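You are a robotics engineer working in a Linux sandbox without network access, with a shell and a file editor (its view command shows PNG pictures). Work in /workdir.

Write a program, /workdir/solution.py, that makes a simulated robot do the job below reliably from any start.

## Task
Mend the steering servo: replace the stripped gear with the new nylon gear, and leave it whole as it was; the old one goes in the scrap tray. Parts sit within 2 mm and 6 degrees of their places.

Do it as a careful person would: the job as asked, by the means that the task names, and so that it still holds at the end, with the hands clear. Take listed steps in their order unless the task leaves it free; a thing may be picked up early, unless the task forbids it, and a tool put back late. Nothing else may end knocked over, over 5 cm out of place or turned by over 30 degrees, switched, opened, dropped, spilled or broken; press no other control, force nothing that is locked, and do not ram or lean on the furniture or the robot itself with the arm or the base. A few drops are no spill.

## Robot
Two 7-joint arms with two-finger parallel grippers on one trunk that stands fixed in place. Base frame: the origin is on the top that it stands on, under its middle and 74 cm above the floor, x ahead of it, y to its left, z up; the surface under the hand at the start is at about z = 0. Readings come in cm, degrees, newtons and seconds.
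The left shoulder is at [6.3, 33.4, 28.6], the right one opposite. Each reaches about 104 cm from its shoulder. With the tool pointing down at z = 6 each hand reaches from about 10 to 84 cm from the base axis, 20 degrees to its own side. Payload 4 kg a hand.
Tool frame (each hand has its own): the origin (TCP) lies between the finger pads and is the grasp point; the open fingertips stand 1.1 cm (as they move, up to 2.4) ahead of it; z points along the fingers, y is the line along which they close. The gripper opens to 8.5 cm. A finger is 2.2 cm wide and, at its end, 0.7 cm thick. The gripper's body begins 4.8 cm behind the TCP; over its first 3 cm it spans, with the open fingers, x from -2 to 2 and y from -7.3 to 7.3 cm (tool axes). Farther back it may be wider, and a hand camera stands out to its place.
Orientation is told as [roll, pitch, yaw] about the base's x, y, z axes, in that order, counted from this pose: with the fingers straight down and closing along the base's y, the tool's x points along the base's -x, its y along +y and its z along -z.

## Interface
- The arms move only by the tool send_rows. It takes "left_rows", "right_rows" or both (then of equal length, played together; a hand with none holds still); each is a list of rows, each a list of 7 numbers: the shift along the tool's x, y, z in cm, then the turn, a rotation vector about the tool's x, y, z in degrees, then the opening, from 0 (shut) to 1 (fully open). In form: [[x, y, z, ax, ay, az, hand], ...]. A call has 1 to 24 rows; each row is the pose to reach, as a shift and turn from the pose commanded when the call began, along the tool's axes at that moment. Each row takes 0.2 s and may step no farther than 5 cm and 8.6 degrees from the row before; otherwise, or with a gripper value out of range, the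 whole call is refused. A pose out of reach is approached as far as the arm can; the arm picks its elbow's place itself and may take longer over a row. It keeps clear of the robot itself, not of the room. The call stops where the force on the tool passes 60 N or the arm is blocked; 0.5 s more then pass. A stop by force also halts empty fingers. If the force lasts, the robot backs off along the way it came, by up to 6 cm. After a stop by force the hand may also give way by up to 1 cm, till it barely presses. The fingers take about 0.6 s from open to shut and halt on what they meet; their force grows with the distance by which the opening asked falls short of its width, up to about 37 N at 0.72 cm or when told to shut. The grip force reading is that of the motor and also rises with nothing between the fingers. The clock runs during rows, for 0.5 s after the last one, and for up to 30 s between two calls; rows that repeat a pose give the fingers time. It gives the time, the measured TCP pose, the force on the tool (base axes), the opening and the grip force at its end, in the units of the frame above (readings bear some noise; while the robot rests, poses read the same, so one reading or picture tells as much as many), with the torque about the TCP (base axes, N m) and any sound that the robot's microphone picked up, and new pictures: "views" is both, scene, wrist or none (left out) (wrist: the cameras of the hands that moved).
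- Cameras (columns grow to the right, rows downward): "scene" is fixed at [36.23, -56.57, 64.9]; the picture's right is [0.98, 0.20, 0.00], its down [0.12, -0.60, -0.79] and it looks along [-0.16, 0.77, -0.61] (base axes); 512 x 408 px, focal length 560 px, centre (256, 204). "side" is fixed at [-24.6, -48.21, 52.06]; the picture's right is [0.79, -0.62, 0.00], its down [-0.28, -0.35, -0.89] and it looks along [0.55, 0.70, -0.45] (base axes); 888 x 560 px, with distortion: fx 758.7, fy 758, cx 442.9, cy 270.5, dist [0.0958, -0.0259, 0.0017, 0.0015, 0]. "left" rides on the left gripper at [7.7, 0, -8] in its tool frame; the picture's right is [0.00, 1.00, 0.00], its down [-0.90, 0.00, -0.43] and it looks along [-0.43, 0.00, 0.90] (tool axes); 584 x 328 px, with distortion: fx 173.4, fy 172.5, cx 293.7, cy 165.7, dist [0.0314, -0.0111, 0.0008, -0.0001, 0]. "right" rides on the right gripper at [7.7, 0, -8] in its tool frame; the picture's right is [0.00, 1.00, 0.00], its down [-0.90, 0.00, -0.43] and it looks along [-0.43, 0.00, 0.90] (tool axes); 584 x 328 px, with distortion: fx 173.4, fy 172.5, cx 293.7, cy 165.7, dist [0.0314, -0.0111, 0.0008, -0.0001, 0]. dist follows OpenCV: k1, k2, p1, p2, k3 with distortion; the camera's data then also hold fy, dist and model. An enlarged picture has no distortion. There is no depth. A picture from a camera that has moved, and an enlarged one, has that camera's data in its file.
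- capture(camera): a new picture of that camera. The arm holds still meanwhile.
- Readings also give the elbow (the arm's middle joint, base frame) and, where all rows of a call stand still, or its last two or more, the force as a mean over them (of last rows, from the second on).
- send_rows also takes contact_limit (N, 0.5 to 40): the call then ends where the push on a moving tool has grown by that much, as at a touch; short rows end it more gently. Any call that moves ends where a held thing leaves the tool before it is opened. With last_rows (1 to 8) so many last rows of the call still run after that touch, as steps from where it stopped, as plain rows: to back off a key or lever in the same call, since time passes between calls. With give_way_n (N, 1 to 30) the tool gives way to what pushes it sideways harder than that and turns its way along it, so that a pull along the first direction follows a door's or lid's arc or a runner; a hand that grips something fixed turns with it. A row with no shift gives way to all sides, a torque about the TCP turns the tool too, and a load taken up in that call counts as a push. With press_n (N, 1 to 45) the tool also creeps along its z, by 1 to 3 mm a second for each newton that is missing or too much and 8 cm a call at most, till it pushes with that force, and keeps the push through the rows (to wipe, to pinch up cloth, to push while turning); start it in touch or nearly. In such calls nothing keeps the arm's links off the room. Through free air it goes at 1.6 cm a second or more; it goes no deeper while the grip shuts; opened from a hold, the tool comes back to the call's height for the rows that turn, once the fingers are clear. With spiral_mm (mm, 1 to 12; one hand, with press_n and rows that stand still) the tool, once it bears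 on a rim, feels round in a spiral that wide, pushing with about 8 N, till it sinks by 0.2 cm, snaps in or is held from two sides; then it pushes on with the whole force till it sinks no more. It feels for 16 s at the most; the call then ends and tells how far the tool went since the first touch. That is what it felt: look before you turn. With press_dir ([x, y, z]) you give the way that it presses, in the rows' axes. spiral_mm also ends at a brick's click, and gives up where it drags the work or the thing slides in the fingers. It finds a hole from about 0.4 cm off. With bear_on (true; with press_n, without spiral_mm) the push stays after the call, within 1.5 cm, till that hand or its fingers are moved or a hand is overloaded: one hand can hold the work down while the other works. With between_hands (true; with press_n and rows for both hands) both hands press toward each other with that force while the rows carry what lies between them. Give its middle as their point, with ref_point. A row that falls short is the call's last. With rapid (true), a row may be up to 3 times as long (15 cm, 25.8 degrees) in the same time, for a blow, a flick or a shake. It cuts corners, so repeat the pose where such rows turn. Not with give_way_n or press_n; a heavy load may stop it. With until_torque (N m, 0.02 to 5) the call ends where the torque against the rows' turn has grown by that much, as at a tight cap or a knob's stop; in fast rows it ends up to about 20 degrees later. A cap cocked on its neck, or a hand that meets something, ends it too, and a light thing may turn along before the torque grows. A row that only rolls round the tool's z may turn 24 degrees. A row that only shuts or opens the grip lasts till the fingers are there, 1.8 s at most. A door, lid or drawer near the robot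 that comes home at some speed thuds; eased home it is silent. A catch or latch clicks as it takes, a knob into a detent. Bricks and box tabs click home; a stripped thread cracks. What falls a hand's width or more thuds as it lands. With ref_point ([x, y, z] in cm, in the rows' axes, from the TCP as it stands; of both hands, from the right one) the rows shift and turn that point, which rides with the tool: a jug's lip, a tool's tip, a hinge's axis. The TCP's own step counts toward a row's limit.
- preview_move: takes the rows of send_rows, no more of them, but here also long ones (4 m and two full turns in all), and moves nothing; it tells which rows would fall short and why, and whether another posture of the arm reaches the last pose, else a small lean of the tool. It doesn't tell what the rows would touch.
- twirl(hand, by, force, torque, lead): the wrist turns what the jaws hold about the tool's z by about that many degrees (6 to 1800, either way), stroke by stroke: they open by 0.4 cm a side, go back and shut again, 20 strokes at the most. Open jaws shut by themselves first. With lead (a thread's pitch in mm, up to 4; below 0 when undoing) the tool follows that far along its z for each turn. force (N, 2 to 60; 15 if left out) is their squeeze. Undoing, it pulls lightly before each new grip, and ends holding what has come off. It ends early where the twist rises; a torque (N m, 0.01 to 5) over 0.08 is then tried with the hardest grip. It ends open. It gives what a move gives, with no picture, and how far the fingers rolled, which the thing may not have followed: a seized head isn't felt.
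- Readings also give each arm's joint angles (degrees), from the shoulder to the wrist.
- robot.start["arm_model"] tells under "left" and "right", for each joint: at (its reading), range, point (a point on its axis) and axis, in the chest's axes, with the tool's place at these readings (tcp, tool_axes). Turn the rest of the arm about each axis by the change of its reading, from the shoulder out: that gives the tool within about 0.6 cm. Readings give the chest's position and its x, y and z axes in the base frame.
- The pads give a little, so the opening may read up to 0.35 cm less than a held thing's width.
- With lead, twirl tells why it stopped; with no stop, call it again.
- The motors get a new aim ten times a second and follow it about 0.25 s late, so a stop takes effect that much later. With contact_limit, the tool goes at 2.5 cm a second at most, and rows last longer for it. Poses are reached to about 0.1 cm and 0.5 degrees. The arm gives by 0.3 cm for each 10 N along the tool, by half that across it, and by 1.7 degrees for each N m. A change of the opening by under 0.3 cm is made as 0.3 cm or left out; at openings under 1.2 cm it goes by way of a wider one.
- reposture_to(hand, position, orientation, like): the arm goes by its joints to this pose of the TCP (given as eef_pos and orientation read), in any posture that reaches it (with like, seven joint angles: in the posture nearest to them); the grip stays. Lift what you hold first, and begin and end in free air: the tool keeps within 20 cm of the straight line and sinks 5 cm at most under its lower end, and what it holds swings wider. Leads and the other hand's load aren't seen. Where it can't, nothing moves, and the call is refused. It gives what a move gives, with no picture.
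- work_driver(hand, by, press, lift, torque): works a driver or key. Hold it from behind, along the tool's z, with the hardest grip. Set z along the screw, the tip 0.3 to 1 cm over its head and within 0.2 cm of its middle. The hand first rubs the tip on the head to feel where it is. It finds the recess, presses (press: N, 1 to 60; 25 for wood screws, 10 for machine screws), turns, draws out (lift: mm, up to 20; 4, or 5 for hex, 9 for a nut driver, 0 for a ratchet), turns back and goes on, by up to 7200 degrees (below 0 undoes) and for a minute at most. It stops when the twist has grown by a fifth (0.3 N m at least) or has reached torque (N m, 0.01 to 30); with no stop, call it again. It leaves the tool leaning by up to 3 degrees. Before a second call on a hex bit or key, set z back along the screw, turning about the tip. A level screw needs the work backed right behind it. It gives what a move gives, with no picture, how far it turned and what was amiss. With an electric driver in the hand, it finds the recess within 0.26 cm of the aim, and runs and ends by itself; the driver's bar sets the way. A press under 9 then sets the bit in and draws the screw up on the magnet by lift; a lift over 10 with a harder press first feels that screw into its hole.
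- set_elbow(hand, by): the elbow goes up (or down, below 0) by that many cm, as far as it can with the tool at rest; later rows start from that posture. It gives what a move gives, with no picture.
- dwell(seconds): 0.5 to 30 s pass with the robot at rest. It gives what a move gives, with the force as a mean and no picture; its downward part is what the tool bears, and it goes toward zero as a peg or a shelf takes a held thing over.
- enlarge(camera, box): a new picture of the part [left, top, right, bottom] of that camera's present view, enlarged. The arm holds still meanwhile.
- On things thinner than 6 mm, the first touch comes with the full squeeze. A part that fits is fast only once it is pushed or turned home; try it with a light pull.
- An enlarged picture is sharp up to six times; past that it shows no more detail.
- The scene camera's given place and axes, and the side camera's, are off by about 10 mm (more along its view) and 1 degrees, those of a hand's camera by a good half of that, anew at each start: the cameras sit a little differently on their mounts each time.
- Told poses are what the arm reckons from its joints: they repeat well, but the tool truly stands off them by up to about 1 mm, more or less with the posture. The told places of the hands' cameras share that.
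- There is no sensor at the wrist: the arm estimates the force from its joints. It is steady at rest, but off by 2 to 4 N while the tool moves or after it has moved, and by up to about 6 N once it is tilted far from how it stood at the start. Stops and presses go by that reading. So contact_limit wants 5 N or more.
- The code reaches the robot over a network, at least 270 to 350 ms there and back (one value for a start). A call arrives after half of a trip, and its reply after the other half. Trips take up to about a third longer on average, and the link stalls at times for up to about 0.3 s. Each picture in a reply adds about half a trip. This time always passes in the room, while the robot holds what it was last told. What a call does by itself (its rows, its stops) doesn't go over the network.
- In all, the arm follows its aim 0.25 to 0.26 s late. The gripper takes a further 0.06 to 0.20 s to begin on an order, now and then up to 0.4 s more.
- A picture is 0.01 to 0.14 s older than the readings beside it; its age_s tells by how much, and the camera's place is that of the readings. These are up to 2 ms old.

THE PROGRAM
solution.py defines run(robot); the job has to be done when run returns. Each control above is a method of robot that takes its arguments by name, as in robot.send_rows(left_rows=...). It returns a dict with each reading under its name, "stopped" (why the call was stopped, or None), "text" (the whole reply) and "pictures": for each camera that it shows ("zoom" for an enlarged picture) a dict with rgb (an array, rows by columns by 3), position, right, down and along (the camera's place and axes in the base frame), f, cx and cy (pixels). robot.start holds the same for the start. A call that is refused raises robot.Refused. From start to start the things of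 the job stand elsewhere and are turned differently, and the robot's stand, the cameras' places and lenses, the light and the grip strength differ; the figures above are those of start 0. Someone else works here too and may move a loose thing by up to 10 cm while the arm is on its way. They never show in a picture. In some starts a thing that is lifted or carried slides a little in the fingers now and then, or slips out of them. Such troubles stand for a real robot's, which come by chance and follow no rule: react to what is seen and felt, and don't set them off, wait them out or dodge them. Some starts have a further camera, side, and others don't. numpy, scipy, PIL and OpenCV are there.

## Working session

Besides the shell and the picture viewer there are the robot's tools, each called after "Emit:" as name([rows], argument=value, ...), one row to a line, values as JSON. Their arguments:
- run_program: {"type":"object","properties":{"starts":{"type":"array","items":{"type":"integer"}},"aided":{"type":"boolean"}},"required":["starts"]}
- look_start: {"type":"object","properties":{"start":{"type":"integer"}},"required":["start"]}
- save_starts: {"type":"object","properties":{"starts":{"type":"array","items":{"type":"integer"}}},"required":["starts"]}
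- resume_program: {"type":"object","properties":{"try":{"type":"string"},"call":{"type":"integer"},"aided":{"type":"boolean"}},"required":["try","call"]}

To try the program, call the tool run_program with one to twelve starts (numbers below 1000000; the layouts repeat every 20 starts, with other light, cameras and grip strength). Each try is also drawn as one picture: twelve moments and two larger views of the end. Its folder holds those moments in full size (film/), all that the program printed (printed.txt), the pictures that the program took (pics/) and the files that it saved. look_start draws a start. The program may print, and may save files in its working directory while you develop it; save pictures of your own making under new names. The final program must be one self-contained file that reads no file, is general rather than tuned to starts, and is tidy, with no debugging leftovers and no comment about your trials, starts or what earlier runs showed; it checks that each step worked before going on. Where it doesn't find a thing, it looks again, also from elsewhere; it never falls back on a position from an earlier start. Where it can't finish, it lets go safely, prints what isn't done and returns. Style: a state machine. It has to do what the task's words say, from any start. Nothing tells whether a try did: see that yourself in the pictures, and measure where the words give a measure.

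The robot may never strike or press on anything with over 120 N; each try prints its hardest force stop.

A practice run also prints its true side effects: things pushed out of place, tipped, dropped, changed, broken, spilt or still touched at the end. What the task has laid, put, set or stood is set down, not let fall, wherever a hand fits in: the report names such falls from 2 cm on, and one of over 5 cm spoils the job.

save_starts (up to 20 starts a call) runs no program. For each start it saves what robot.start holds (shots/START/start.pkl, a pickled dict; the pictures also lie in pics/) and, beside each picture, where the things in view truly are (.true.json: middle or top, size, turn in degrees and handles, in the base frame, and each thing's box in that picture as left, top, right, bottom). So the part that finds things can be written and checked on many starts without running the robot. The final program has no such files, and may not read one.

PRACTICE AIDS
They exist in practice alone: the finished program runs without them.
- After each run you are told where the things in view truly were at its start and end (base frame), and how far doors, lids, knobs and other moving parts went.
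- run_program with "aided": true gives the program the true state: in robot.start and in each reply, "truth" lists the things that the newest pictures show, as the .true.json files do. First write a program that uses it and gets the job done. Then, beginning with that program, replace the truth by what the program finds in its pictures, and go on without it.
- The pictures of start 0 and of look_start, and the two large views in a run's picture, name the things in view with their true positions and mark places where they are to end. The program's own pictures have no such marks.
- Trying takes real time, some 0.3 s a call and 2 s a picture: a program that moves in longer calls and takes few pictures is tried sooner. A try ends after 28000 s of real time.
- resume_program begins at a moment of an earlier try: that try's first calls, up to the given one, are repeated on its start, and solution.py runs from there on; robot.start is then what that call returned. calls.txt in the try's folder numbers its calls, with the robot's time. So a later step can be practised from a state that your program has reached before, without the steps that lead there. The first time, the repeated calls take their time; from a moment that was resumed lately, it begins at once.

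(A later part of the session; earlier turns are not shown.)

```bash
cd /workdir && cat src/30_vision.py
```

```text
# ---------------------------------------------------------------------------
# Vision
# ---------------------------------------------------------------------------

SURE_FIT = 0.42             # the share of a model's edges that must show in a picture
DOUBTFUL_FIT = 0.24         # and the share that is worth a closer look
PINNED = 6                  # so many edge samples must hold a fit in every direction
FAINT_EDGE = 0.07
WARMTH = vec(1, -1, 0)      # of a tint: its redness less its blueness
FLAT = (0.003, 0.03)        # the slack in height and lean of a thing that stands flat
PROPPED = (0.1, 1.0)        # of one that rests on an edge
FREE = (0.4, 6.0)           # and of one that may lie anyhow
FINE_STAGES = (0.1, 0.03), (0.06, 0.02), (0.04, 0.015), (0.04, 0.015)


class View:
    """An undistorted picture with its camera's pose, what blocks its sight and its colour cast."""

    def __init__(self, picture, mount=Pose(), cover=(), cast=0.0):
        u, _, vt = np.linalg.svd(np.stack([picture[k] for k in ("right", "down", "along")], 1))
        self.told = Pose(picture["position"], u @ vt)
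        self.pose = self.told @ mount
        self.rgb = picture["rgb"]
        self.f = picture["f"]
        self.centre = vec(picture["cx"], picture["cy"]) - 0.5
        self.size = vec(*self.rgb.shape[1::-1])
        self.cover, self.cast = cover, cast
        self.gradient_cache = {}

    def project(self, points, pose=None):
        q = (pose or self.pose).into(points)
        return self.centre + self.f * q[..., :2] / np.maximum(q[..., 2:], 0.1)

    def contains(self, points):
        pixels = self.project(points)
        return ((pixels > 3) & (pixels < self.size - 4)).all(-1)

    def ray(self, pixels):
        q = (np.asarray(pixels, float) - self.centre) / self.f
        return np.concatenate([q, np.ones_like(q[..., :1])], -1) @ self.pose.rot.T

    def ground(self, pixels, z):
        ray = self.ray(pixels)
        return self.pose.pos + ray * ((z - self.pose.pos[2]) / ray[..., 2:])

    def beside(self, point, shift):
        """The point moved by so many pixels: on the level, or square to a flat line of sight."""
        ray, way = self.ray(self.project(point) + shift), point - self.pose.pos
        normal = UP if abs(unit(way)[2]) > 0.5 else way
        return self.pose.pos + ray * (way @ normal) / (ray @ normal)

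    def slid(self, pose, point, z):
        """The pose moved along the line of sight through the point, till its foot is at z."""
        return pose.shifted(self.ground(self.project(point), point[2] + z - pose.pos[2]) - point)

    def scale(self, point):
        """Pixels for each cm at the point."""
        return self.f / max(self.pose.into(point)[2], 1.0)

    def normals(self, points, directions):
        pixels = self.project(points)
        along = unit(self.project(points + 0.01 * directions) - pixels)
        return pixels, along[:, ::-1] * vec(1, -1)

    def gradients(self, blur):
        """Colour gradients along the columns and the rows, scaled to a step's height."""
        blur = round(max(blur, 0.9) * 4) / 4
        if blur not in self.gradient_cache:
            image = blurred(np.log(self.rgb.astype(np.float32) + 40), blur)
            self.gradient_cache[blur] = [
                cv2.Scharr(image, -1, dx, 1 - dx, scale=2.5 * (blur + 0.4) / 32) for dx in (1, 0)]
        return self.gradient_cache[blur]

    def edge_field(self, blur):
        """Edge directions as doubled angles, of length near 1 on any clear edge."""
        gx, gy = self.gradients(blur)
        xx, yy, xy = (gx * gx).sum(2), (gy * gy).sum(2), (gx * gy).sum(2)
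        energy = xx + yy
        level = energy + 0.5 * blurred(energy, 2.5 * blur) + FAINT_EDGE ** 2
        return np.dstack([(xx - yy) / level, 2 * xy / level])

    def clear(self, points, cover=()):
        """Which of the points lie in the picture with nothing before them."""
        clear = self.contains(points)
        for frame, blocks in (*cover, *self.cover):
            near, far = frame.into(points), frame.into(self.pose.pos)
            for block in blocks:
                clear &= ~block.hides(near, far)
        return clear

    def shows(self, points, cover=()):
        """The same for a grid of points."""
        return self.clear(points.reshape(-1, 3), cover).reshape(points.shape[:2])

    def yellow_outline(self):
        """The view with nothing in it but the filled outline of its largest yellow patch."""
        tints = tint(blurred(self.rgb, 1.0))
        yellow = tints[..., 1] + 1.5 * np.maximum(tints[..., 0], 0) < -0.45
        patches, _ = cv2.findContours(np.uint8(yellow), cv2.RETR_EXTERNAL, cv2.CHAIN_APPROX_SIMPLE)
        view = copy(self)
        view.rgb, view.gradient_cache = np.full_like(self.rgb, 100), {}
        for hull in sorted(map(cv2.convexHull, patches), key=cv2.contourArea)[-1:]:
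            cv2.fillConvexPoly(view.rgb, hull, (200, 200, 200))
        return view

    def colours(self, points):
        """The tints at a grid of points."""
        pixels = self.project(points).astype(np.float32)
        return tint(cv2.remap(self.rgb, pixels, None, cv2.INTER_LINEAR)) - self.cast


def blurred(image, sigma):
    return cv2.GaussianBlur(image, (0, 0), sigma)


def tint(rgb):
    """Redness, blueness and brightness; a change of the light only adds to these."""
    red, green, blue = np.moveaxis(np.log(np.asarray(rgb, float) + 10), -1, 0)
    return np.stack([red - green, blue - green, (red + green + blue) / 3], -1)


def likeness(tints, colour):
    wanted = tint(colour)
    spread = 0.12 + 0.25 * norm(wanted[:2])
    return np.exp(-0.5 * norm((tints - wanted) / vec(spread, spread, 0.5)) ** 2)


def bluish(tints):
    return (tints[..., 0] < -0.05) & (tints[..., 1] > 0.04) & (tints[..., 1] < 0.42)


def doubled(normals):
    return np.stack([normals[:, 0] ** 2 - normals[:, 1] ** 2, 2 * normals[:, 0] * normals[:, 1]], 1)


def pinning(normals):
    """How many of the edge samples hold a fit in its weakest direction."""
    return np.linalg.eigvalsh(normals.T @ normals)[0]


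def scan(shape, view, guesses, radius, grain, cover=()):
    """Slides each guessed pose over the picture; gives (score, pose), best first."""
    scale = view.scale(guesses[0].pos)
    stride = max(1, int(grain * scale))
    steps = int(radius * scale / stride) + 1
    field = view.edge_field(grain * scale)[::stride, ::stride]
    field = np.pad(field, ((steps, steps + 1), (steps, steps + 1), (0, 0)))
    windows = np.lib.stride_tricks.sliding_window_view(field, (2 * steps + 1,) * 2, (0, 1))
    results = []
    for guess in guesses:
        points, directions = shape.seen(guess, view, cover)
        pixels, normals = view.normals(guess.out(points), directions @ guess.rot.T)
        if pinning(normals) < PINNED:
            continue
        column, row = np.round(pixels / stride).astype(int).T
        scores = np.tensordot(doubled(normals).astype(np.float32), windows[row, column], 2)
        best = np.unravel_index(scores.argmax(), scores.shape)
        middle = guess.out(points.mean(0))
        moved = view.beside(middle, stride * (vec(*best[::-1]) - steps))
        results.append((scores[best] / np.sqrt(len(points) + 10), guess.shifted(moved - middle)))
    return sorted(results, key=lambda result: -result[0])


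class Match:
    """For each visible sample of a shape, the edge found nearest to it in a view."""

    def __init__(self, shape, pose, view, reach, blur, cover=()):
        self.view = view
        points, directions = shape.seen(pose, view, cover)
        self.points, self.visible = points, len(points)
        self.normals = self.pixels = np.zeros((0, 2))
        if not len(points):
            return
        pixels, normals = view.normals(pose.out(points), directions @ pose.rot.T)
        scale = view.scale(pose.pos)
        reach = max(reach * scale, 1.5)
        offsets = np.linspace(-reach - 1, reach + 1, 2 * int(min(reach, 12)) + 7)
        probes = (pixels[:, None] + offsets[:, None] * normals[:, None]).astype(np.float32)
        gx, gy = (cv2.remap(gradient, probes, None, cv2.INTER_LINEAR)
                  for gradient in view.gradients(blur * scale))
        nx, ny = normals[:, 0, None, None], normals[:, 1, None, None]
        across, along = norm(gx * nx + gy * ny), norm(gx * ny - gy * nx)
        before, peak, after = across[:, :-2], across[:, 1:-1], across[:, 2:]
        good = (peak > before) & (peak >= after) & (peak > FAINT_EDGE)
        good &= along[:, 1:-1] < 0.6 * peak
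        merit = good * peak ** 0.5 * np.exp(-(offsets[1:-1] / reach) ** 2)
        rows = np.flatnonzero(good.any(1))
        best = merit.argmax(1)[rows]
        a, b, c = before[rows, best], peak[rows, best], after[rows, best]
        shift = offsets[1 + best] + (offsets[1] - offsets[0]) * (a - c) / (2 * (a - 2 * b + c))
        self.points, self.normals = points[rows], normals[rows]
        self.pixels = pixels[rows] + shift[:, None] * self.normals

    def errors(self, pose, camera=None):
        offsets = self.view.project(pose.out(self.points), camera) - self.pixels
        return (offsets * self.normals).sum(1)


@dataclass
class Fit:
    pose: Pose = None
    fitting: int = 0        # so many of the visible edge samples lie on an edge in the picture
    visible: int = 0
    pinning: float = 0.0

    @property
    def share(self):
        return self.fitting / (self.visible + 10)

    @property
    def evidence(self):
        """The samples that speak for the fit, less those that speak against it."""
        return 2 * self.fitting - self.visible

    @property
    def merit(self):
        return self.fitting * self.share * min(self.pinning / (2 * PINNED), 1)


def refine(shape, view, pose, slack, stages, cover=()):
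    """Pulls the shape's edges onto those in the view.

    slack is how far the height (cm) and the lean (degrees) may stray from the guess;
    each stage is the reach of the edge search and the blur, both in cm.
    """
    weight = 1 / vec(5, 5, slack[0], slack[1], slack[1], 20)
    change = np.zeros(6)
    for reach, blur in stages:
        match = Match(shape, nudged(pose, change), view, reach, blur, cover)
        spread = max(0.3 * reach * view.scale(pose.pos), 0.5)

        def errors(x):
            return match.errors(nudged(pose, x)) / spread

        for _ in range(4):
            error = errors(change)
            slope = np.stack([(errors(change + d) - error) / 1e-3 for d in 1e-3 * np.eye(6)], 1)
            trust = 0.15 / (1 + error ** 2) ** 2
            change -= np.linalg.solve(slope.T @ (trust[:, None] * slope) + np.diag(weight ** 2),
                                      slope.T @ (trust * error) + weight ** 2 * change)
    normals = match.normals[np.abs(errors(change)) < 2]
    return Fit(nudged(pose, change), len(normals), match.visible, pinning(normals))


def best_fit(model, view, guesses, radius, slack, cover):
    """The best fit of the model near one of the guessed poses."""
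    grain, fits = model.grain, [Fit()]
    stages = (4 * grain, grain), (2 * grain, grain), (0.15, 0.08)
    ranked = [pose for _, pose in scan(model.outline, view, guesses, radius, grain, cover)]
    found = ranked[:3] + [pose for pose in ranked[3:] if pose.tilt < 1][:1]
    for pose in ranked[3:]:
        if len(found) < 7 and all(pose.angle_to(other) > 15 for other in found):
            found.append(pose)
    found = [refine(model.outline, view, pose, slack, stages, cover).pose for pose in found]
    spins = np.unique(np.linspace(-0.5, 0.5, 21) * model.period * model.round)
    for pose in found + guesses * (len(guesses) == 1):
        spun = [pose.spun(spin) for spin in spins]
        for _, start in scan(model.detail, view, spun, max(0.35, 3 * grain), 0.03, cover)[:1]:
            fits.append(refine(model.detail, view, start, slack, FINE_STAGES, cover))
    best = max(fits, key=lambda fit: fit.merit)
    for _ in range(2):
        if slack == FREE and DOUBTFUL_FIT < best.share < (0.55 if model.round else 0.65):
            best = max([best, *jostled(model, view, best.pose, cover)], key=lambda fit: fit.merit)
    return best


def jostled(model, view, pose, cover):
    """Fits from poses that lean a little differently."""
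    leans = range(-6, 7, 3) if model.round else range(-24, 25, 6)
    near = [pose.swung(pose.rot @ change, pose.out(model.middle))
            for change in product(leans, leans, range(-4, 5, 2))]
    ranked = scan(model.detail, view, near, 3 * model.grain, model.grain / 3, cover)
    return [refine(model.detail, view, start, FREE, FINE_STAGES, cover) for _, start in ranked[:6]]


def locate(model, view, guesses, radius, slack, cover=()):
    """The best fit near the guesses, unless a pose that looks much like it is clearly better."""
    fit = best_fit(model, view, guesses, radius, slack, cover)
    for pose in model.lookalikes(fit.pose, view.pose.pos) if fit.pose else ():
        other = best_fit(model, view, [pose], 1.0, slack, cover)
        if other.share > fit.share and other.evidence > fit.evidence + 16:
            fit = other
    return fit


def tumbled(model, view, point, cover):
    """Likely poses of a thing that has fallen onto another, where the view shows the point."""
    guesses = [Pose(view.ground(view.project(point), height) - rot @ model.middle, rot)
               for height in (3.5, 6.0, 8.5) for rot in Rotation.random(800, 0).as_matrix()]
    stages = [(share * model.radius, 0.05 * model.radius) for share in (0.28, 0.16, 0.08, 0.04)]
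    fits = [refine(model.outline, view, pose, (1.5, 15.0), stages, cover)
            for _, pose in scan(model.outline, view, guesses, 2.5, 0.07 * model.radius, cover)[:40]]
    return [fit.pose for fit in sorted(fits, key=lambda fit: -fit.merit)[:8]]


def sight(model, view, pose, cover):
    """The (match, pose) of an upright thing for a camera that may be well off, or None."""
    middle = pose.out(model.middle)
    guesses = [view.slid(pose, middle, BOARD_TOP + rise) for rise in (0, -0.8, 0.8)]
    fit = locate(model, view, guesses, 2.0, (1.0, 1.5), cover)
    if fit.share > SURE_FIT:
        return Match(model.detail, fit.pose, view, 0.05, 0.015, cover), fit.pose
    return None


def solve_mount(sightings):
    """From (match, pose) pairs of one upright thing: the camera's mount, the thing, the misfit."""
    first = sightings[0][1]

    def unpack(x):
        pose = Pose.of((first.pos[0] + x[6], first.pos[1] + x[7], BOARD_TOP), first.yaw + x[8])
        return nudged(Pose(), x[:6]), pose, x[9:].reshape(-1, 3)

    def errors(x):
        camera, pose, strays = unpack(x)
        misses = [match.errors(pose.shifted(stray), match.view.told @ camera) / 3
                  for (match, _), stray in zip(sightings, strays)]
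        return np.concatenate([*misses, x[:6], strays.ravel() / 0.03])

    camera, pose, strays = unpack(least_squares(errors, np.zeros(9 + 3 * len(sightings))).x)
    return camera, pose, norm(strays).max()


def grid(xs, ys, z):
    x, y = np.meshgrid(xs, ys)
    return np.dstack([x, y, np.full(x.shape, z)])


def find_board(view):
    """The board's frame: on the table, x along the board and y away from the robot."""
    step = 0.4
    points = grid(np.arange(-10, 75, step), np.arange(-45, 55, step), BOARD_TOP)
    blue = bluish(view.colours(points)).astype(np.uint8)
    count, labels = cv2.connectedComponents(cv2.morphologyEx(blue, cv2.MORPH_OPEN, np.ones((5, 5))))
    edges = Shape().box(BOARD_HALF, 0, BOARD_TOP, 0.0, step=1.0, foot=False)
    for label in range(1, count):
        region = points[labels == label][:, :2].astype(np.float32)
        centre, size, angle = cv2.minAreaRect(region)
        if size[0] < size[1]:
            size, angle = size[::-1], angle + 90
        filled = len(region) * step ** 2 > 0.5 * np.prod(2 * BOARD_HALF)
        if filled and np.abs(size - 2 * BOARD_HALF).max() < 3:
            stages = (1.5, 0.3), (0.8, 0.2), (0.5, 0.0)
            fit = refine(edges, view, Pose.of((*centre, 0), angle), (1.0, FLAT[1]), stages)
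            if fit.share > 0.55:
                board = Pose.of(at_height(fit.pose.pos, 0), fit.pose.yaw)
                return board.spun(180 * (board.into(vec(0, 0, 0))[1] > 0))
    return None


def colour_cast(view, board):
    """What the camera and the light add to every tint, going by the board's blue."""
    points = board.out(grid(*(np.arange(-half, half, 0.5) for half in BOARD_HALF), BOARD_TOP))
    tints = view.colours(points)
    plain = tints[view.shows(points) & bluish(tints)]
    return view.cast + (np.median(plain, 0) - tint(BOARD_COLOUR) if len(plain) > 100 else 0.0)


def find_leaflet(view, board):
    """The y and the slope of the leaflet's foot, where the bare wood behind the board ends."""
    step, first = 0.2, BOARD_HALF[1] + 0.7
    along = np.arange(-24.0, 25.0)
    points = board.out(grid(along, np.arange(first, 24, step), 0.0))
    wood = view.colours(points) @ WARMTH > 0.4
    ends = view.shows(points).all(0) & ~wood[-5:].any(0)
    x, y = along[ends], first + step * wood.sum(0)[ends]
    if len(x) >= 15:
        line = least_squares(lambda p: p[0] + p[1] * x - y, (np.median(y), 0),
                             loss="cauchy", f_scale=0.3)
        if (np.abs(line.fun) < 0.5).sum() >= 15:
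            return tuple(line.x)
    return first, 0.0


def spots(view, board, model, height):
    """Places on and round the board that have the model's colour and size: (strength, point)."""
    step = 0.25
    points = board.out(grid(np.arange(-36, 36, step), np.arange(-28, 20, step), height))
    like = likeness(view.colours(points), model.colour) * view.shows(points)
    size = model.radius / step
    strength = blurred(like, 0.5 * size) - blurred(like, 1.3 * size)
    peaks = (strength > 0.03) & (strength == cv2.dilate(strength, np.ones((int(2 * size),) * 2)))
    return list(zip(strength[peaks], points[peaks]))
```

```bash
cd /workdir && cat src/40_hand.py
```

```text
# ---------------------------------------------------------------------------
# The hands.  A hand's frame is that of its tool, turned so that z points up.
# ---------------------------------------------------------------------------

FULL_OPENING = 8.5
JAW_PLAY = 1.1      # the fingers go round a part so much wider than it
SQUEEZE = 1.0       # and are told to close so much narrower
WRIST_HEIGHT = 31.0
ARM_SPAN = 70.0     # how far from the shoulder the wrist gets with ease
TRAVEL_HEIGHT = 14.0
TOUCH = 6.0


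class Setback(Exception):
    """A step did not work as meant; the job goes on from what is known now."""


class Shortfall(Setback):
    """A hand did not get where it was sent."""


def fingertip(opening):
    """How far the fingertips stand ahead of the TCP."""
    return np.sqrt(32.7 - (opening / 2 - 0.6) ** 2) - 3.3


def finger_blocks(opening):
    tip, half = -fingertip(opening), opening / 2
    blocks = [Block((2.2, 7.0), 4.8, 9.0)]
    for side in (1, -1):
        blocks += [Block((1.1, 0.37), tip, tip + 3.8, (0, side * (half + 0.35))),
                   Block((0.8, 0.45), tip + 0.8, tip + 3.8, (0, side * (half + 1.15))),
                   Block((1.5, 1.8), tip + 3.8, 4.8, (0, side * (half + 1.9)))]
    return blocks


def hand_points(*openings):
    """Points on the fingers at these openings, on the camera and on the wrist."""
    blocks = [Block((2.2, 2.5), 6.5, 11.0, (-7.7, 0)), Block(5.0, 9.0, WRIST_HEIGHT)]
    for opening in openings:
        blocks += finger_blocks(opening)
    return np.vstack([block.corners() for block in blocks])


class Hand:
    def __init__(self, robot, side):
        self.robot, self.side = robot, side
        self.reading = robot.start
        joints = robot.start["arm_model"][side]["point"]
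        self.shoulder = vec(*robot.start["chest position"]) + joints[1]
        self.lens = View(robot.start["pictures"][side])
        self.camera = self.pose.inverse() @ self.lens.told
        self.mount, self.cast = Pose(), 0.0
        self.calibrated = False
        self.aim = self.pose
        self.asked = FULL_OPENING
        self.barred = []        # poses that the hand could not get to
        self.sounds = ""

    def read(self, name):
        return np.array(self.reading[f"{self.side}_{name}"], float)

    @property
    def pose(self):
        rotation = Rotation.from_euler("xyz", self.read("orientation"), degrees=True)
        return Pose(self.read("eef_pos"), rotation.as_matrix())

    @property
    def opening(self):
        return float(self.read("grip_width"))

    @property
    def load(self):
        return -self.read("contact_force")[2]

    def twist(self, pose):
        """How far the wrist is rolled from the middle of its range."""
        return wrap(pose.yaw - bearing(pose.pos - self.shoulder) + 180)

    @property
    def roll(self):
        """The present twist, which may be more than half a turn."""
        joint = self.read("joint angles")[6] * (1 if self.side == "right" else -1)
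        return joint + wrap(self.twist(self.aim) - joint)

    def strain(self, pose):
        """A cost that grows toward the ends of the arm's reach."""
        span = norm(pose.out(WRIST_HEIGHT * UP) - self.shoulder)
        return (0.7 * max(29 - span, 0, span - ARM_SPAN) + max(abs(self.twist(pose)) - 125, 0) / 8
                + pose.tilt / 10 + (max(pose.tilt - 20, 0) / 15) ** 2)

    def lifted(self, pose, height):
        """The pose at that height; high over the bench, it is drawn in to stay within reach."""
        pose = Pose(at_height(pose.pos, max(pose.pos[2], height)), pose.rot)
        arm = pose.out(WRIST_HEIGHT * UP) - self.shoulder
        excess = norm(arm[:2]) - np.sqrt(max((ARM_SPAN + 1.5) ** 2 - arm[2] ** 2, 0))
        inward = max(excess, 0) if height > TRAVEL_HEIGHT + 1 else 0
        return pose.shifted(-inward * heading(bearing(arm)))

    def route(self, goal, step, turn_step=8.0):
        """Poses on the way to the goal that swing round the shoulder and spare the wrist."""
        twists = [self.roll, self.twist(goal)]
        if abs(twists[1] - twists[0]) > 345:
            twists[1] = twists[0] + wrap(twists[1] - twists[0])
        ends = [vec(norm((pose.pos - self.shoulder)[:2]), bearing(pose.pos - self.shoulder),
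                    pose.pos[2], twist, *pose.lean)
                for pose, twist in zip((self.aim, goal), twists)]
        change = ends[1] - ends[0]
        arc = np.radians(change[1]) * max(ends[0][0], ends[1][0])
        turning = abs(change[1] + change[3]) + norm(change[4:])
        count = int(max(norm(vec(change[0], arc, change[2])) / step, turning / turn_step)) + 1
        return [Pose.of(at_height(self.shoulder + radius * heading(azimuth), z),
                        azimuth + twist - 180, lean)
                for radius, azimuth, z, twist, *lean in np.linspace(*ends, count + 1)[1:]]

    def rows(self, poses):
        rows, turned = [], vec(0, 0, 0)
        for step in (self.aim.inverse() @ pose for pose in poses):
            short = turn_vector(step.rot)
            turned = min(short, short - 360 * unit(short), key=lambda way: norm(way - turned))
            rows.append([*POINTING_DOWN @ step.pos, *POINTING_DOWN @ turned,
                         self.asked / FULL_OPENING])
        return {f"{self.side}_rows": np.array(rows).tolist()}

    def reaches(self, goal, height):
        """Whether the arm can get to the goal by way of that height."""
        if not all(differ(goal, pose, 1.5, 12.0) for pose in self.barred):
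            return False
        rows = self.rows([*self.route(self.lifted(goal, height), 12.0, 40.0), goal])
        if "every row is in reach" in self.robot.preview_move(**rows)["text"]:
            return True
        self.barred.append(goal)
        return False

    def send(self, poses, **options):
        """Plays the poses; says whether the call ran to its end."""
        for first in range(0, len(poses), 20):
            chunk = poses[first:first + 20]
            self.reading = self.robot.send_rows(**self.rows(chunk), **options)
            lines = self.reading["text"].splitlines()
            self.sounds += "".join(line for line in lines if "heard" in line)
            self.aim = chunk[-1]
            if self.reading["stopped"] or norm(self.pose.pos - self.aim.pos) > 1.5:
                self.aim = self.pose
                if "left the tool" in (self.reading["stopped"] or ""):
                    raise Setback(f"something slipped out of the {self.side} hand")
                return False
        return True

    def move(self, goal, step=3.0):
        """Goes through free air to the goal."""
        for _ in range(2):
            if not self.send([*self.route(goal, step), goal]):
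                break
            miss = np.r_[self.pose.pos - goal.pos, turn_vector(self.pose.rot @ goal.rot.T)]
            if norm(miss[:3]) < 0.3 and norm(miss[3:]) < 1.5:
                self.aim = nudged(goal, 0.3 * miss)
                return
            self.aim = self.pose
        self.barred.append(goal)
        raise Shortfall(f"the {self.side} hand did not get where it was sent")

    def rise(self, height, step=3.0):
        if self.aim.pos[2] < height - 0.3:
            self.move(self.lifted(self.aim, height), step)

    def travel(self, goal):
        """Goes to the goal, crossing the bench at the height of the higher end."""
        self.rise(goal.pos[2])
        if goal.pos[2] < self.aim.pos[2] - 0.3:
            self.move(self.lifted(goal, self.aim.pos[2]))
        self.move(goal)

    def raise_elbow(self):
        self.reading = self.robot.set_elbow(hand=self.side, by=12)

    def sink(self, depth, step, limit=TOUCH):
        """Goes straight down by that much, or till it touches; says whether it touched."""
        start, count = self.aim, int(depth / step) + 1
        poses = [start.shifted(-drop * UP) for drop in np.linspace(0, depth, count + 1)[1:]]
        if self.send(poses, contact_limit=limit):
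            return False
        self.aim = Pose(at_height(start.pos, self.pose.pos[2]), start.rot)
        return True

    def press(self, force, slide=(0, 0, 0), **options):
        """Pushes down with that force, and may slide sideways; the push stays till it eases off."""
        shares = np.minimum(np.arange(1, 9) / 5, 1)
        self.send([self.aim.shifted(share * vec(*slide)) for share in shares], press_n=force,
                  press_dir=(POINTING_DOWN @ -self.aim.rot[2]).tolist(), **options)

    def ease_off(self):
        self.press(2)
        self.aim = Pose(self.pose.pos, self.aim.rot)

    def jaws(self, opening):
        opening = float(np.clip(opening, 0, FULL_OPENING))
        if abs(opening - self.asked) > 0.05:
            self.asked = opening
            self.send([self.aim])

    def look(self, point=None, radius=None):
        """An enlarged picture of what lies within the radius of the point, or the whole view."""
        middle, half = self.lens.size / 2, self.lens.size / 2
        if point is not None:
            camera = self.pose @ self.camera @ self.mount
            distance = norm(point - camera.pos)
            depth = max(camera.into(point)[2], 1.0)
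            half = half * np.clip(self.lens.f * radius * distance / depth ** 2 / half[1], 1 / 6, 1)
            middle = np.clip(self.lens.project(point, camera), half, self.lens.size - half)
        box = np.round([*middle - half, *middle + half]).astype(int).tolist()
        picture = self.robot.enlarge(camera=self.side, box=box)["pictures"]["zoom"]
        return View(picture, self.mount, [(self.pose, finger_blocks(self.opening))], self.cast)
```

```bash
cd /workdir && cat src/50_bench.py
```

```text
# ---------------------------------------------------------------------------
# What is known of the bench, and the choice of grasps and places
# ---------------------------------------------------------------------------

LEAFLET_FOOT = 12.0         # the leaflet stands at least so far from the board's middle line
LEAFLET_LEAN = 0.6
WALL = 31.0                 # and the wall so far
ELBOW_ROOM = 11.0           # an elbow that swings nearer to the wall than this is raised
TRUNK = 9.0                 # the radius of the robot's foot
PIN_LEAN = 26.0             # how far the hand may lean when it sets a part on a pin
MOST_LEAN = 63              # and how far at all
HOPELESS = 100.0
TRAY_CREEP = (24.0, 48.0)   # a tray that has crept round by this much is turned back
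TRAY_TURN = 20.0


@dataclass
class Plan:
    grasp: Pose     # the hand, in the frame of the part
    width: float    # the part's, between the fingers
    berth: Pose     # where the part is to end, in the upright frame of its host or of the base
    lift: float     # how far short of that the hand has to stop, for the fingers' sake


class Bench:
    def __init__(self):
        self.board = None
        self.leaflet = 0.0, 0.0
        self.servo = Thing("servo", servo_model())
        self.tray = Thing("scrap tray", tray_model(), Handling(0 * UP, 0.5, Grip(2.1, 0.32, 0.6)))
        self.peg = Thing("peg", peg_model())
        gear = Handling(DECK * UP, 1.7, Grip(0.7, 2.3, 0.48), pitch=10.0, alike=30.0)
        self.nylon = Thing("nylon gear", gear_model((245, 243, 231)), gear)
        self.stripped = Thing("stripped gear", gear_model((114, 86, 56)), gear)
        self.output = Thing("output gear", output_gear_model(), Handling(
            vec(PIN_SPACING, 0, DECK), 1.35, Grip(1.28, 2.3, 0.6), pitch=10.0))
        self.cover = Thing("gear cover", cover_model(), Handling(
            vec(-0.2, 0, 4.08), 3.6, Grip(1.5, 3.5, 1.0),
            spare=Grip(1.3, 8.02, 1.0, spin=90.0), snaps=True))
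        self.horn = Thing("servo horn", horn_model(), Handling(
            vec(PIN_SPACING, 0, 6.79), 0.9, Grip(1.04, 2.58, 0.72),
            spare=Grip(0.25, 1.28, 0.45, floor=0.58), pitch=45.0))
        self.parts = [self.horn, self.cover, self.output, self.stripped, self.nylon]
        self.things = [self.servo, self.tray, self.peg, *self.parts]
        for part in self.parts[:-1]:
            part.host, part.place = self.servo, part.home
        self.spoilt_spots = []
        self.tray_at_first = None

    def ends(self):
        """Each part with the place where it is to end, in the order of the work."""
        return [(self.stripped, self.tray),
                *((part, self.servo) for part in (self.nylon, self.output, self.cover, self.horn))]

    def next_step(self):
        """The part that is to move next, and its new host; with no host it goes on the board."""
        steps = [(part, host) for part, host in self.ends() if part.host is not host]
        if self.nylon.host is not self.servo:
            aside = {self.output: self.peg, self.stripped: self.tray}
            steps = [(part, aside.get(part)) for part in self.seated()] + steps
        if not steps:
            return self.tray if self.tray_turn() else None, None
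        strays = [(part, None) for part in self.parts
                  if part is not steps[0][0] and self.in_the_way(part)]
        return (strays + steps)[0]

    def tray_turn(self):
        """How far to turn the tray back; one that is tipped over the board's edge may creep."""
        first, now = self.tray_at_first, self.tray.pose
        angle = wrap(first.yaw - now.yaw, 180)
        crept = norm(first.pos - now.pos) < 4.5 and TRAY_CREEP[0] < abs(angle) < TRAY_CREEP[1]
        return np.copysign(TRAY_TURN, angle) if crept else 0.0

    def has_pin(self, host):
        return host in (self.servo, self.peg)

    def lost(self):
        return [thing for thing in self.things if not thing.place]

    def doubt(self, point, gap):
        """Forgets the places of the loose parts that come so near to the point."""
        for part in self.parts:
            if part.place and not part.host and norm(part.middle - point) < part.model.radius + gap:
                part.lose()

    def seated(self):
        return [part for part in self.parts if part.host is self.servo]

    def appearance(self, thing):
        """The thing's model; that of the servo takes in the parts that sit in it."""
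        model = thing.model
        for part in self.seated() if thing is self.servo else ():
            shapes = (shape.plus(part.model.plain, part.home.pos)
                      for shape in (model.plain, model.outline, model.detail))
            model = Model(*shapes, part.model.colour if part is self.cover else model.colour)
        return model

    def solids(self, near, without=()):
        return [(thing.pose, thing.model.blocks) for thing in self.things
                if thing.pose and thing not in without and norm(thing.pose.pos - near) < 22]

    def ground(self, points):
        inside = (np.abs(self.board.into(points)[..., :2]) < BOARD_HALF).all(-1)
        return BOARD_TOP * inside

    def supports(self, point):
        """The heights of the surfaces on which a part near the point may lie."""
        around = at_height(point, 0) + 1.5 * heading(np.arange(0, 360, 90))
        heights = set(self.ground(around))
        for thing in (self.servo, self.tray, self.cover):
            for block in thing.model.blocks[:3] if thing.pose else ():
                top = thing.pose.out(block.centre + block.half * UP)[2]
                if block.distance(thing.pose.into(at_height(point, top))) < 1.0:
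                    heights.add(round(top, 1))
        return sorted(heights)

    def propped(self, view, rim, yaw):
        """The tray, flat or tipped over the board's edge, where the view shows its rim's middle."""
        pixel, top = view.project(rim), self.tray.model.height * UP
        base = grid(*(np.linspace(-half, half, 17) for half in TRAY_RIM[:2]), 0.0).reshape(-1, 3)
        base = base @ turn(yaw * UP).T
        pose = Pose.of(at_height(rim, BOARD_TOP / 2), yaw)
        for _ in range(2):
            place = view.ground(pixel, pose.out(top)[2]) - pose.rot @ top
            x, y, z = linprog(UP, -base - UP, -self.ground(place + base), bounds=(None, None)).x
            pose = Pose.of(at_height(place, z), yaw, np.degrees(vec(y, -x, 0)))
        return view.slid(pose.shifted(rim - pose.out(top)), rim, z)

    def in_sight(self, thing, view, point):
        """The point; for a part, where its line of sight meets the top of a tall thing, if any."""
        ray = point + np.arange(12, 0, -0.2)[:, None] * unit(view.pose.pos - point)
        near = [block.distance(frame.into(ray)) < 0.8
                for frame, blocks in self.solids(point) for block in blocks]
        hits = ray[np.any(near, 0) & (ray[:, 2] > 5)]
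        return hits[0] if len(hits) and thing in self.parts else point

    def promise(self, thing, view, point):
        """How likely the thing is to be at a spot of its colour."""
        foot = view.ground(view.project(point), BOARD_TOP)
        taken = not view.clear(foot[None], self.solids(foot, [thing]))[0]
        off_limits = self.room(at_height(point, 0)) < 0 or norm(foot[:2]) < TRUNK
        far = 0.0 if thing.last_seen is None else norm((point - thing.last_seen)[:2])
        return np.exp(-far / 20) * (0.25 if taken else 1.0) * (0.15 if off_limits else 1.0)

    def mistaken(self, part, view, pose, cover):
        """Whether what fits as the part is something else, going by its place and its colour."""
        wheels = [other.pose.out(other.handling.grip.height * UP) for other in self.parts
                  if other.pose and other.model.round and other is not part]
        wheels += [self.servo.pose.out(BRASS_GEAR)] if self.servo.pose else []
        if part.model.round and any(norm(pose.out(part.handling.grip.height * UP) - wheel) < 1.0
                                    for wheel in wheels):
            return True
        if part.pose and (isinstance(part.host, Hand) or norm(pose.pos - part.pose.pos) < 1.0):
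            return False
        body = pose.out(part.model.core)
        shown = view.clear(body, cover)
        hull = pose.out(part.model.hull)
        buried = any(block.distance(frame.into(hull)).min() < -0.55
                     for frame, blocks in cover for block in blocks)
        if shown.mean() < 0.4 or buried:
            return True
        seen, wanted = np.median(view.colours(body[None, shown])[0], 0), tint(part.model.colour)
        off_colour = norm((seen - wanted)[:2]) > 0.24 + 0.4 * norm(wanted[:2])
        return off_colour or self.outdone(part, view, pose)

    def outdone(self, part, view, pose):
        """Whether the other pale gear, if it is loose too, fits clearly better at that place."""
        other = {self.nylon: self.output, self.output: self.nylon}.get(part)
        if not other or other.host:
            return False
        cover = self.solids(pose.pos, [part, other])
        rival = pose.shifted((part.handling.grip.height - other.handling.grip.height) * pose.axis)
        return (locate(other.model, view, [rival], 0.6, FREE, cover).share
                > best_fit(part.model, view, [pose], 0.6, FREE, cover).share + 0.1)

    def lying(self, thing, view, point):
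        """Every way in which the thing may lie where the view shows the point."""
        if thing is self.tray:
            outward = self.board.rot @ (np.sign(self.board.into(point)) * vec(1, 1, 0))
            return [self.propped(view, point + shift * outward, yaw)
                    for shift in (-1.0, 1.0) for yaw in range(0, 180, 6)]
        model, turns = thing.model, []
        for tilt in {*model.tilts, *[90] * (thing in self.parts)}:
            flat = tilt in (0, 180)
            step = 6 if not model.round else 360 if flat else 24
            hinges = (0,) if flat or model.round else (0, 90, 180, 270)
            turns += [turn(yaw * UP) @ turn(tilt * heading(hinge))
                      for yaw in range(0, 360, step) for hinge in hinges]
        heights = self.supports(point) if thing in self.parts else [BOARD_TOP]
        guesses = []
        for pose in (model.lying(rot, height * UP) for rot in turns for height in heights):
            middle = pose.out(model.middle)
            guesses.append(pose.shifted(view.ground(view.project(point), middle[2]) - middle))
        if heights[-1] > BOARD_TOP:
            guesses += tumbled(model, view, point, self.solids(point, [thing]))
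        return guesses

    def level(self, part, pose):
        """The height of the seat or the surface on which the part stands upright, if it does."""
        seats = (self.servo, part.home.pos), (self.peg, PEG_SHOULDER * UP)
        places = [host.pose.out(seat) for host, seat in seats if host.pose]
        places.append(at_height(pose.pos, self.ground(pose.pos)))
        heights = [place[2] for place in places if norm(place - pose.pos) < 0.35]
        return heights[0] if heights and pose.tilt < 5 else None

    def settle(self, thing, pose):
        """Notes the thing's pose, and what it sits in or on."""
        if thing is self.servo and thing.pose and not differ(pose, thing.pose, 0.25, 1.2):
            pose = pose.spun(0.6 * wrap(thing.pose.yaw - pose.yaw))     # mean of the last looks
        thing.put(Pose(pose.pos) if thing is self.peg else pose)
        if thing is self.tray:
            self.tray_at_first = self.tray_at_first or pose
        if thing not in self.parts:
            return
        if self.servo.pose:
            off = (self.servo.pose @ thing.home).inverse() @ pose
            spin = 0.0 if thing.model.round else off.yaw
            if norm(off.pos) < 0.18 and off.tilt < 4 and abs(spin) < 4:
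                thing.put(pose, self.servo)
        if self.peg.pose and norm(self.peg.pose.into(pose.pos) - PEG_SHOULDER * UP) < 0.4:
            thing.put(pose, self.peg)
        if self.tray.pose:
            inside = self.tray.pose.into(thing.middle)
            if (np.abs(inside[:2]) < TRAY_RIM[:2]).all() and inside[2] < 2.0:
                thing.put(pose, self.tray)

    def in_the_way(self, part):
        """Whether a loose part lies on the servo or close beside it, or a good one in the tray."""
        if part.host or not part.pose:
            return part.host is self.tray and part is not self.stripped
        corners = self.servo.pose.into(part.pose.out(part.model.corners))
        return Block((5.0, 3.6), 0, 12).distance(corners).min() < 0

    def room(self, points):
        """How far the points stay from the leaflet and the wall behind it."""
        x, y, z = self.board.into(points).T
        foot = np.maximum(self.leaflet[0] + self.leaflet[1] * x - 0.8, LEAFLET_FOOT)
        return (np.minimum(foot + LEAFLET_LEAN * z, WALL) - y).min()

    def crowding(self, points, without=()):
        """A cost that grows as the points come near anything, or stray low over unknown ground."""
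        solids = self.solids(at_height(points[points[:, 2].argmin()], 0), without)
        solids.append((self.board, [Block(BOARD_HALF, 0, BOARD_TOP)]))
        low = points[points[:, 2] < TRAVEL_HEIGHT - 2]
        gaps = [self.room(points) / 3, points[:, 2].min()]
        for frame, blocks in solids if len(low) else ():
            local = frame.into(low)
            gaps += [block.distance(local).min() for block in blocks]
        gaps = np.array(gaps)
        tight = 1.5 * (np.maximum(1.4 - gaps, 0) ** 2).sum() + HOPELESS * (gaps.min() < 0.02)
        lowest = self.board.into(low[low[:, 2] < 9])[:, :2]
        astray = (np.abs(lowest) - BOARD_HALF - 6).max(initial=0)
        return tight + astray / 2

    def meets_rim(self, pose, opening):
        """Whether the fingers of a hand in that pose would stand on the tray's thin wall."""
        rim = pose.into(self.tray.pose.out(self.tray.model.plain.samples[:, :3]))
        return any(block.distance(rim).min() < 0.1 for block in finger_blocks(opening))

    def free_spots(self, part, hands):
        """The roomiest places on the board, handy to the servo, that the hands can reach."""
        reach = BOARD_HALF - part.model.radius - 1.5
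        xs, ys = (np.arange(-half, half, 0.5) for half in reach)
        points = self.board.out(grid(xs, ys, BOARD_TOP)).reshape(-1, 3)
        gap = np.full(len(points), 5.0 + part.model.radius)
        for thing in self.things:
            if thing.pose and thing is not part and not isinstance(thing.host, Hand):
                frame, half = thing.model.footprint(thing.pose)
                gap = np.minimum(gap, Block(half, -20, 20).distance(frame.into(points)))
        for spot in self.spoilt_spots:
            gap = np.minimum(gap, norm(points - spot) + part.model.radius - 3)
        if part is self.horn and self.cover.host is self.servo:
            for reserved in self.free_spots(self.cover, hands)[:1]:
                gap = np.minimum(gap, norm(points - reserved) - self.cover.model.radius)
        cost = 0.08 * norm(points - (self.servo.pose or self.board).pos) - gap
        for hand in hands:
            cost += 0.5 * np.maximum(30 - norm((points - hand.shoulder)[:, :2]), 0)
        free, found = gap > part.model.radius, []
        while free.any() and len(found) < 2:
            found.append(points[free][cost[free].argmin()])
            free &= norm(points - found[-1]) > 5
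        return found

    def berths(self, part, host, places, hold):
        """The poses in which the part, so held, may be left on that host, each with a cost."""
        if part is self.tray:
            return [(0.0, part.pose.spun(self.tray_turn()))]
        if host is self.servo:
            home = self.servo.pose @ part.home
            return [(2.0 * bool(spin % part.handling.alike), home.spun(spin))
                    for spin in np.arange(0, 360, part.handling.pitch)]
        berths = []
        for tilt in (0,) if host is self.peg else part.model.tilts:
            no_gain = tilt > max(part.pose.tilt - 20, 0) and not isinstance(part.host, Hand)
            cost = 0.0 if host else tilt / 15 + 40 * no_gain
            for pitch in {tilt, -tilt % 360}:
                lean = least_turn(hold.rot[2], turn((0, pitch, 0)) @ UP)
                if norm(lean) <= MOST_LEAN:
                    pose = part.model.lying(turn(lean) @ hold.rot.T, 0 * UP)
                    berths += [(cost + rank, place @ pose) for rank, place in places]
        return berths

    def stances(self, part, grip):
        """Frames at the grip, as upright as may be, along whose y the fingers can close."""
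        pose = part.pose
        if part is self.tray:
            return [pose @ Pose.of(at_height(TRAY_RIM * heading(wall), grip.height), wall + spin)
                    for wall in range(0, 360, 90) for spin in (90, -90)]
        if not part.model.round:
            spins = grip.spin + vec(0, 180)
        elif pose.tilt < TIPPED:
            spins = np.arange(0, 360, 10) - part.home.yaw
        elif pose.tilt < 180 - TIPPED:
            spins = bearing(pose.rot[2]) + vec(0, 15, -15, 30, -30, 180, 195, 165, 210, 150)
        else:
            spins = np.arange(0, 360, 30)
        lines = [line for line in heading(spins + 90) @ pose.rot.T if abs(line[2]) < 0.5]
        return [Pose(pose.out(grip.height * UP), np.stack([x, y, np.cross(x, y)], 1))
                for y in lines for x in [unit(np.cross(y, UP))]]

    def grasps(self, part, grip):
        """The poses in which a hand may take the part by that grip, each with a cost."""
        pose, fingers = part.pose, finger_blocks(grip.width)
        tips = np.vstack([fingers[1].corners(), fingers[4].corners()])
        floors = (UP, part.model.bottom(pose) + grip.floor), (pose.axis, pose.pos @ pose.axis + 0.2)
        leans = range(-MOST_LEAN, MOST_LEAN + 1, 7) if self.tipped(part) else (0, 12, -12, 22, -22)
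        grasps = []
        for frame, lean in product(self.stances(part, grip), leans):
            frame, options = frame @ Pose(rot=turn((0, lean, 0))), []
            for shift in (0, 0.4, -0.4, 0.75, -0.75):
                grasp = frame @ Pose((shift, 0, fingertip(grip.width) - grip.depth))
                lift = max([0.0] + [(level - (grasp.out(tips) @ up).min()) / (grasp.axis @ up)
                                    for up, level in floors if grasp.axis @ up > 0.4])
                if lift < grip.depth - 0.1:
                    cost = 1.2 * abs(shift) + 4 * lift + 8 * abs(frame.rot[2, 1])
                    options.append((cost, grasp.shifted(lift * grasp.axis)))
            grasps += cheapest(options)[:1 if self.tipped(part) else 3]
        return grasps

    def tipped(self, part):
        return part is not self.tray and part.pose.tilt > TIPPED

    def plan(self, hand, part, host, hands):
        """The best way for the hand to take the part to the host, or None if there is none."""
        held, on_pin = part.host is hand, self.has_pin(host)
        if held:
            width, grasps = hand.asked + SQUEEZE, [(0.0, hand.pose)]
        else:
            for grip in filter(None, (part.handling.grip, part.handling.spare)):
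                width, grasps = grip.width, self.grasps(part, grip)
                if grasps:
                    break
        opening = part.clear_opening(width)
        points, known = hand_points(width, opening), {}

        def judge(pose):
            """The cost of having the hand there, and its twist."""
            key = (*np.round(pose.pos, 1), *np.round(pose.rot[:2].ravel() * 30))
            if key not in known:
                crowding = self.crowding(pose.out(points), [part])
                if self.tray.pose and part is not self.tray and self.meets_rim(pose, opening):
                    crowding += HOPELESS / 3
                known[key] = hand.strain(pose) + crowding, hand.twist(pose)
            return known[key]

        def next_cost(berth):
            """What it will cost to take up again a part that is left tipped."""
            place, lean = berth.out(part.model.middle) + 2 * UP, 40 * unit(berth.lean)
            poses = [Pose.of(place, bearing(berth.axis) + spin, lean) for spin in (0, 180)]
            return sum(min(judge(pose)[0], 40) for pose in poses) / 2

        if host:
            spots = [host.pose.out((PEG_SHOULDER if host is self.peg else TRAY_FLOOR + 0.4) * UP)]
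        else:
            spots = self.free_spots(part, hands)
        places = [(rank, Pose.of(spot, yaw))
                  for rank, spot in enumerate(spots) for yaw in range(0, 360, 20)]
        if on_pin:
            lifts = (0.0, 0.3, 0.6) if held and not part.handling.snaps else (0.0,)
        else:
            lifts = (0.0, 0.3, 0.6, 0.9) if held or self.tipped(part) else (0.0,)
        twist, options = hand.roll, []
        if not held:
            grasps = [(extra + judge(grasp)[0] + abs(judge(grasp)[1] - twist) / 150, grasp)
                      for extra, grasp in grasps]
        for grasp_cost, grasp in cheapest(grasps)[:160]:
            hold, twist = part.pose.inverse() @ grasp, hand.twist(grasp)
            for extra, berth in self.berths(part, host, places, hold):
                if not host and part is not self.tray and berth.tilt > TIPPED:
                    extra += next_cost(berth) / 2
                for lift in lifts:
                    goal = berth.shifted(lift * UP) @ hold
                    if not on_pin or goal.tilt < PIN_LEAN:
                        cost, goal_twist = judge(goal)
                        total = grasp_cost + extra + 4 * lift + cost + abs(goal_twist - twist) / 150
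                        options.append((total, grasp, goal, Plan(hold, width, berth, lift)))
        for _, grasp, goal, way in cheapest(options):
            if (held or hand.reaches(grasp, TRAVEL_HEIGHT)) and hand.reaches(goal, TRAVEL_HEIGHT):
                way.berth = host.pose.upright.inverse() @ way.berth if host else way.berth
                return way
        return None


def cheapest(options):
    """The options that are not hopeless, by their cost, which is their first item."""
    fair = [option for option in options if option[0] < HOPELESS]
    return sorted(fair, key=lambda option: option[0])
```

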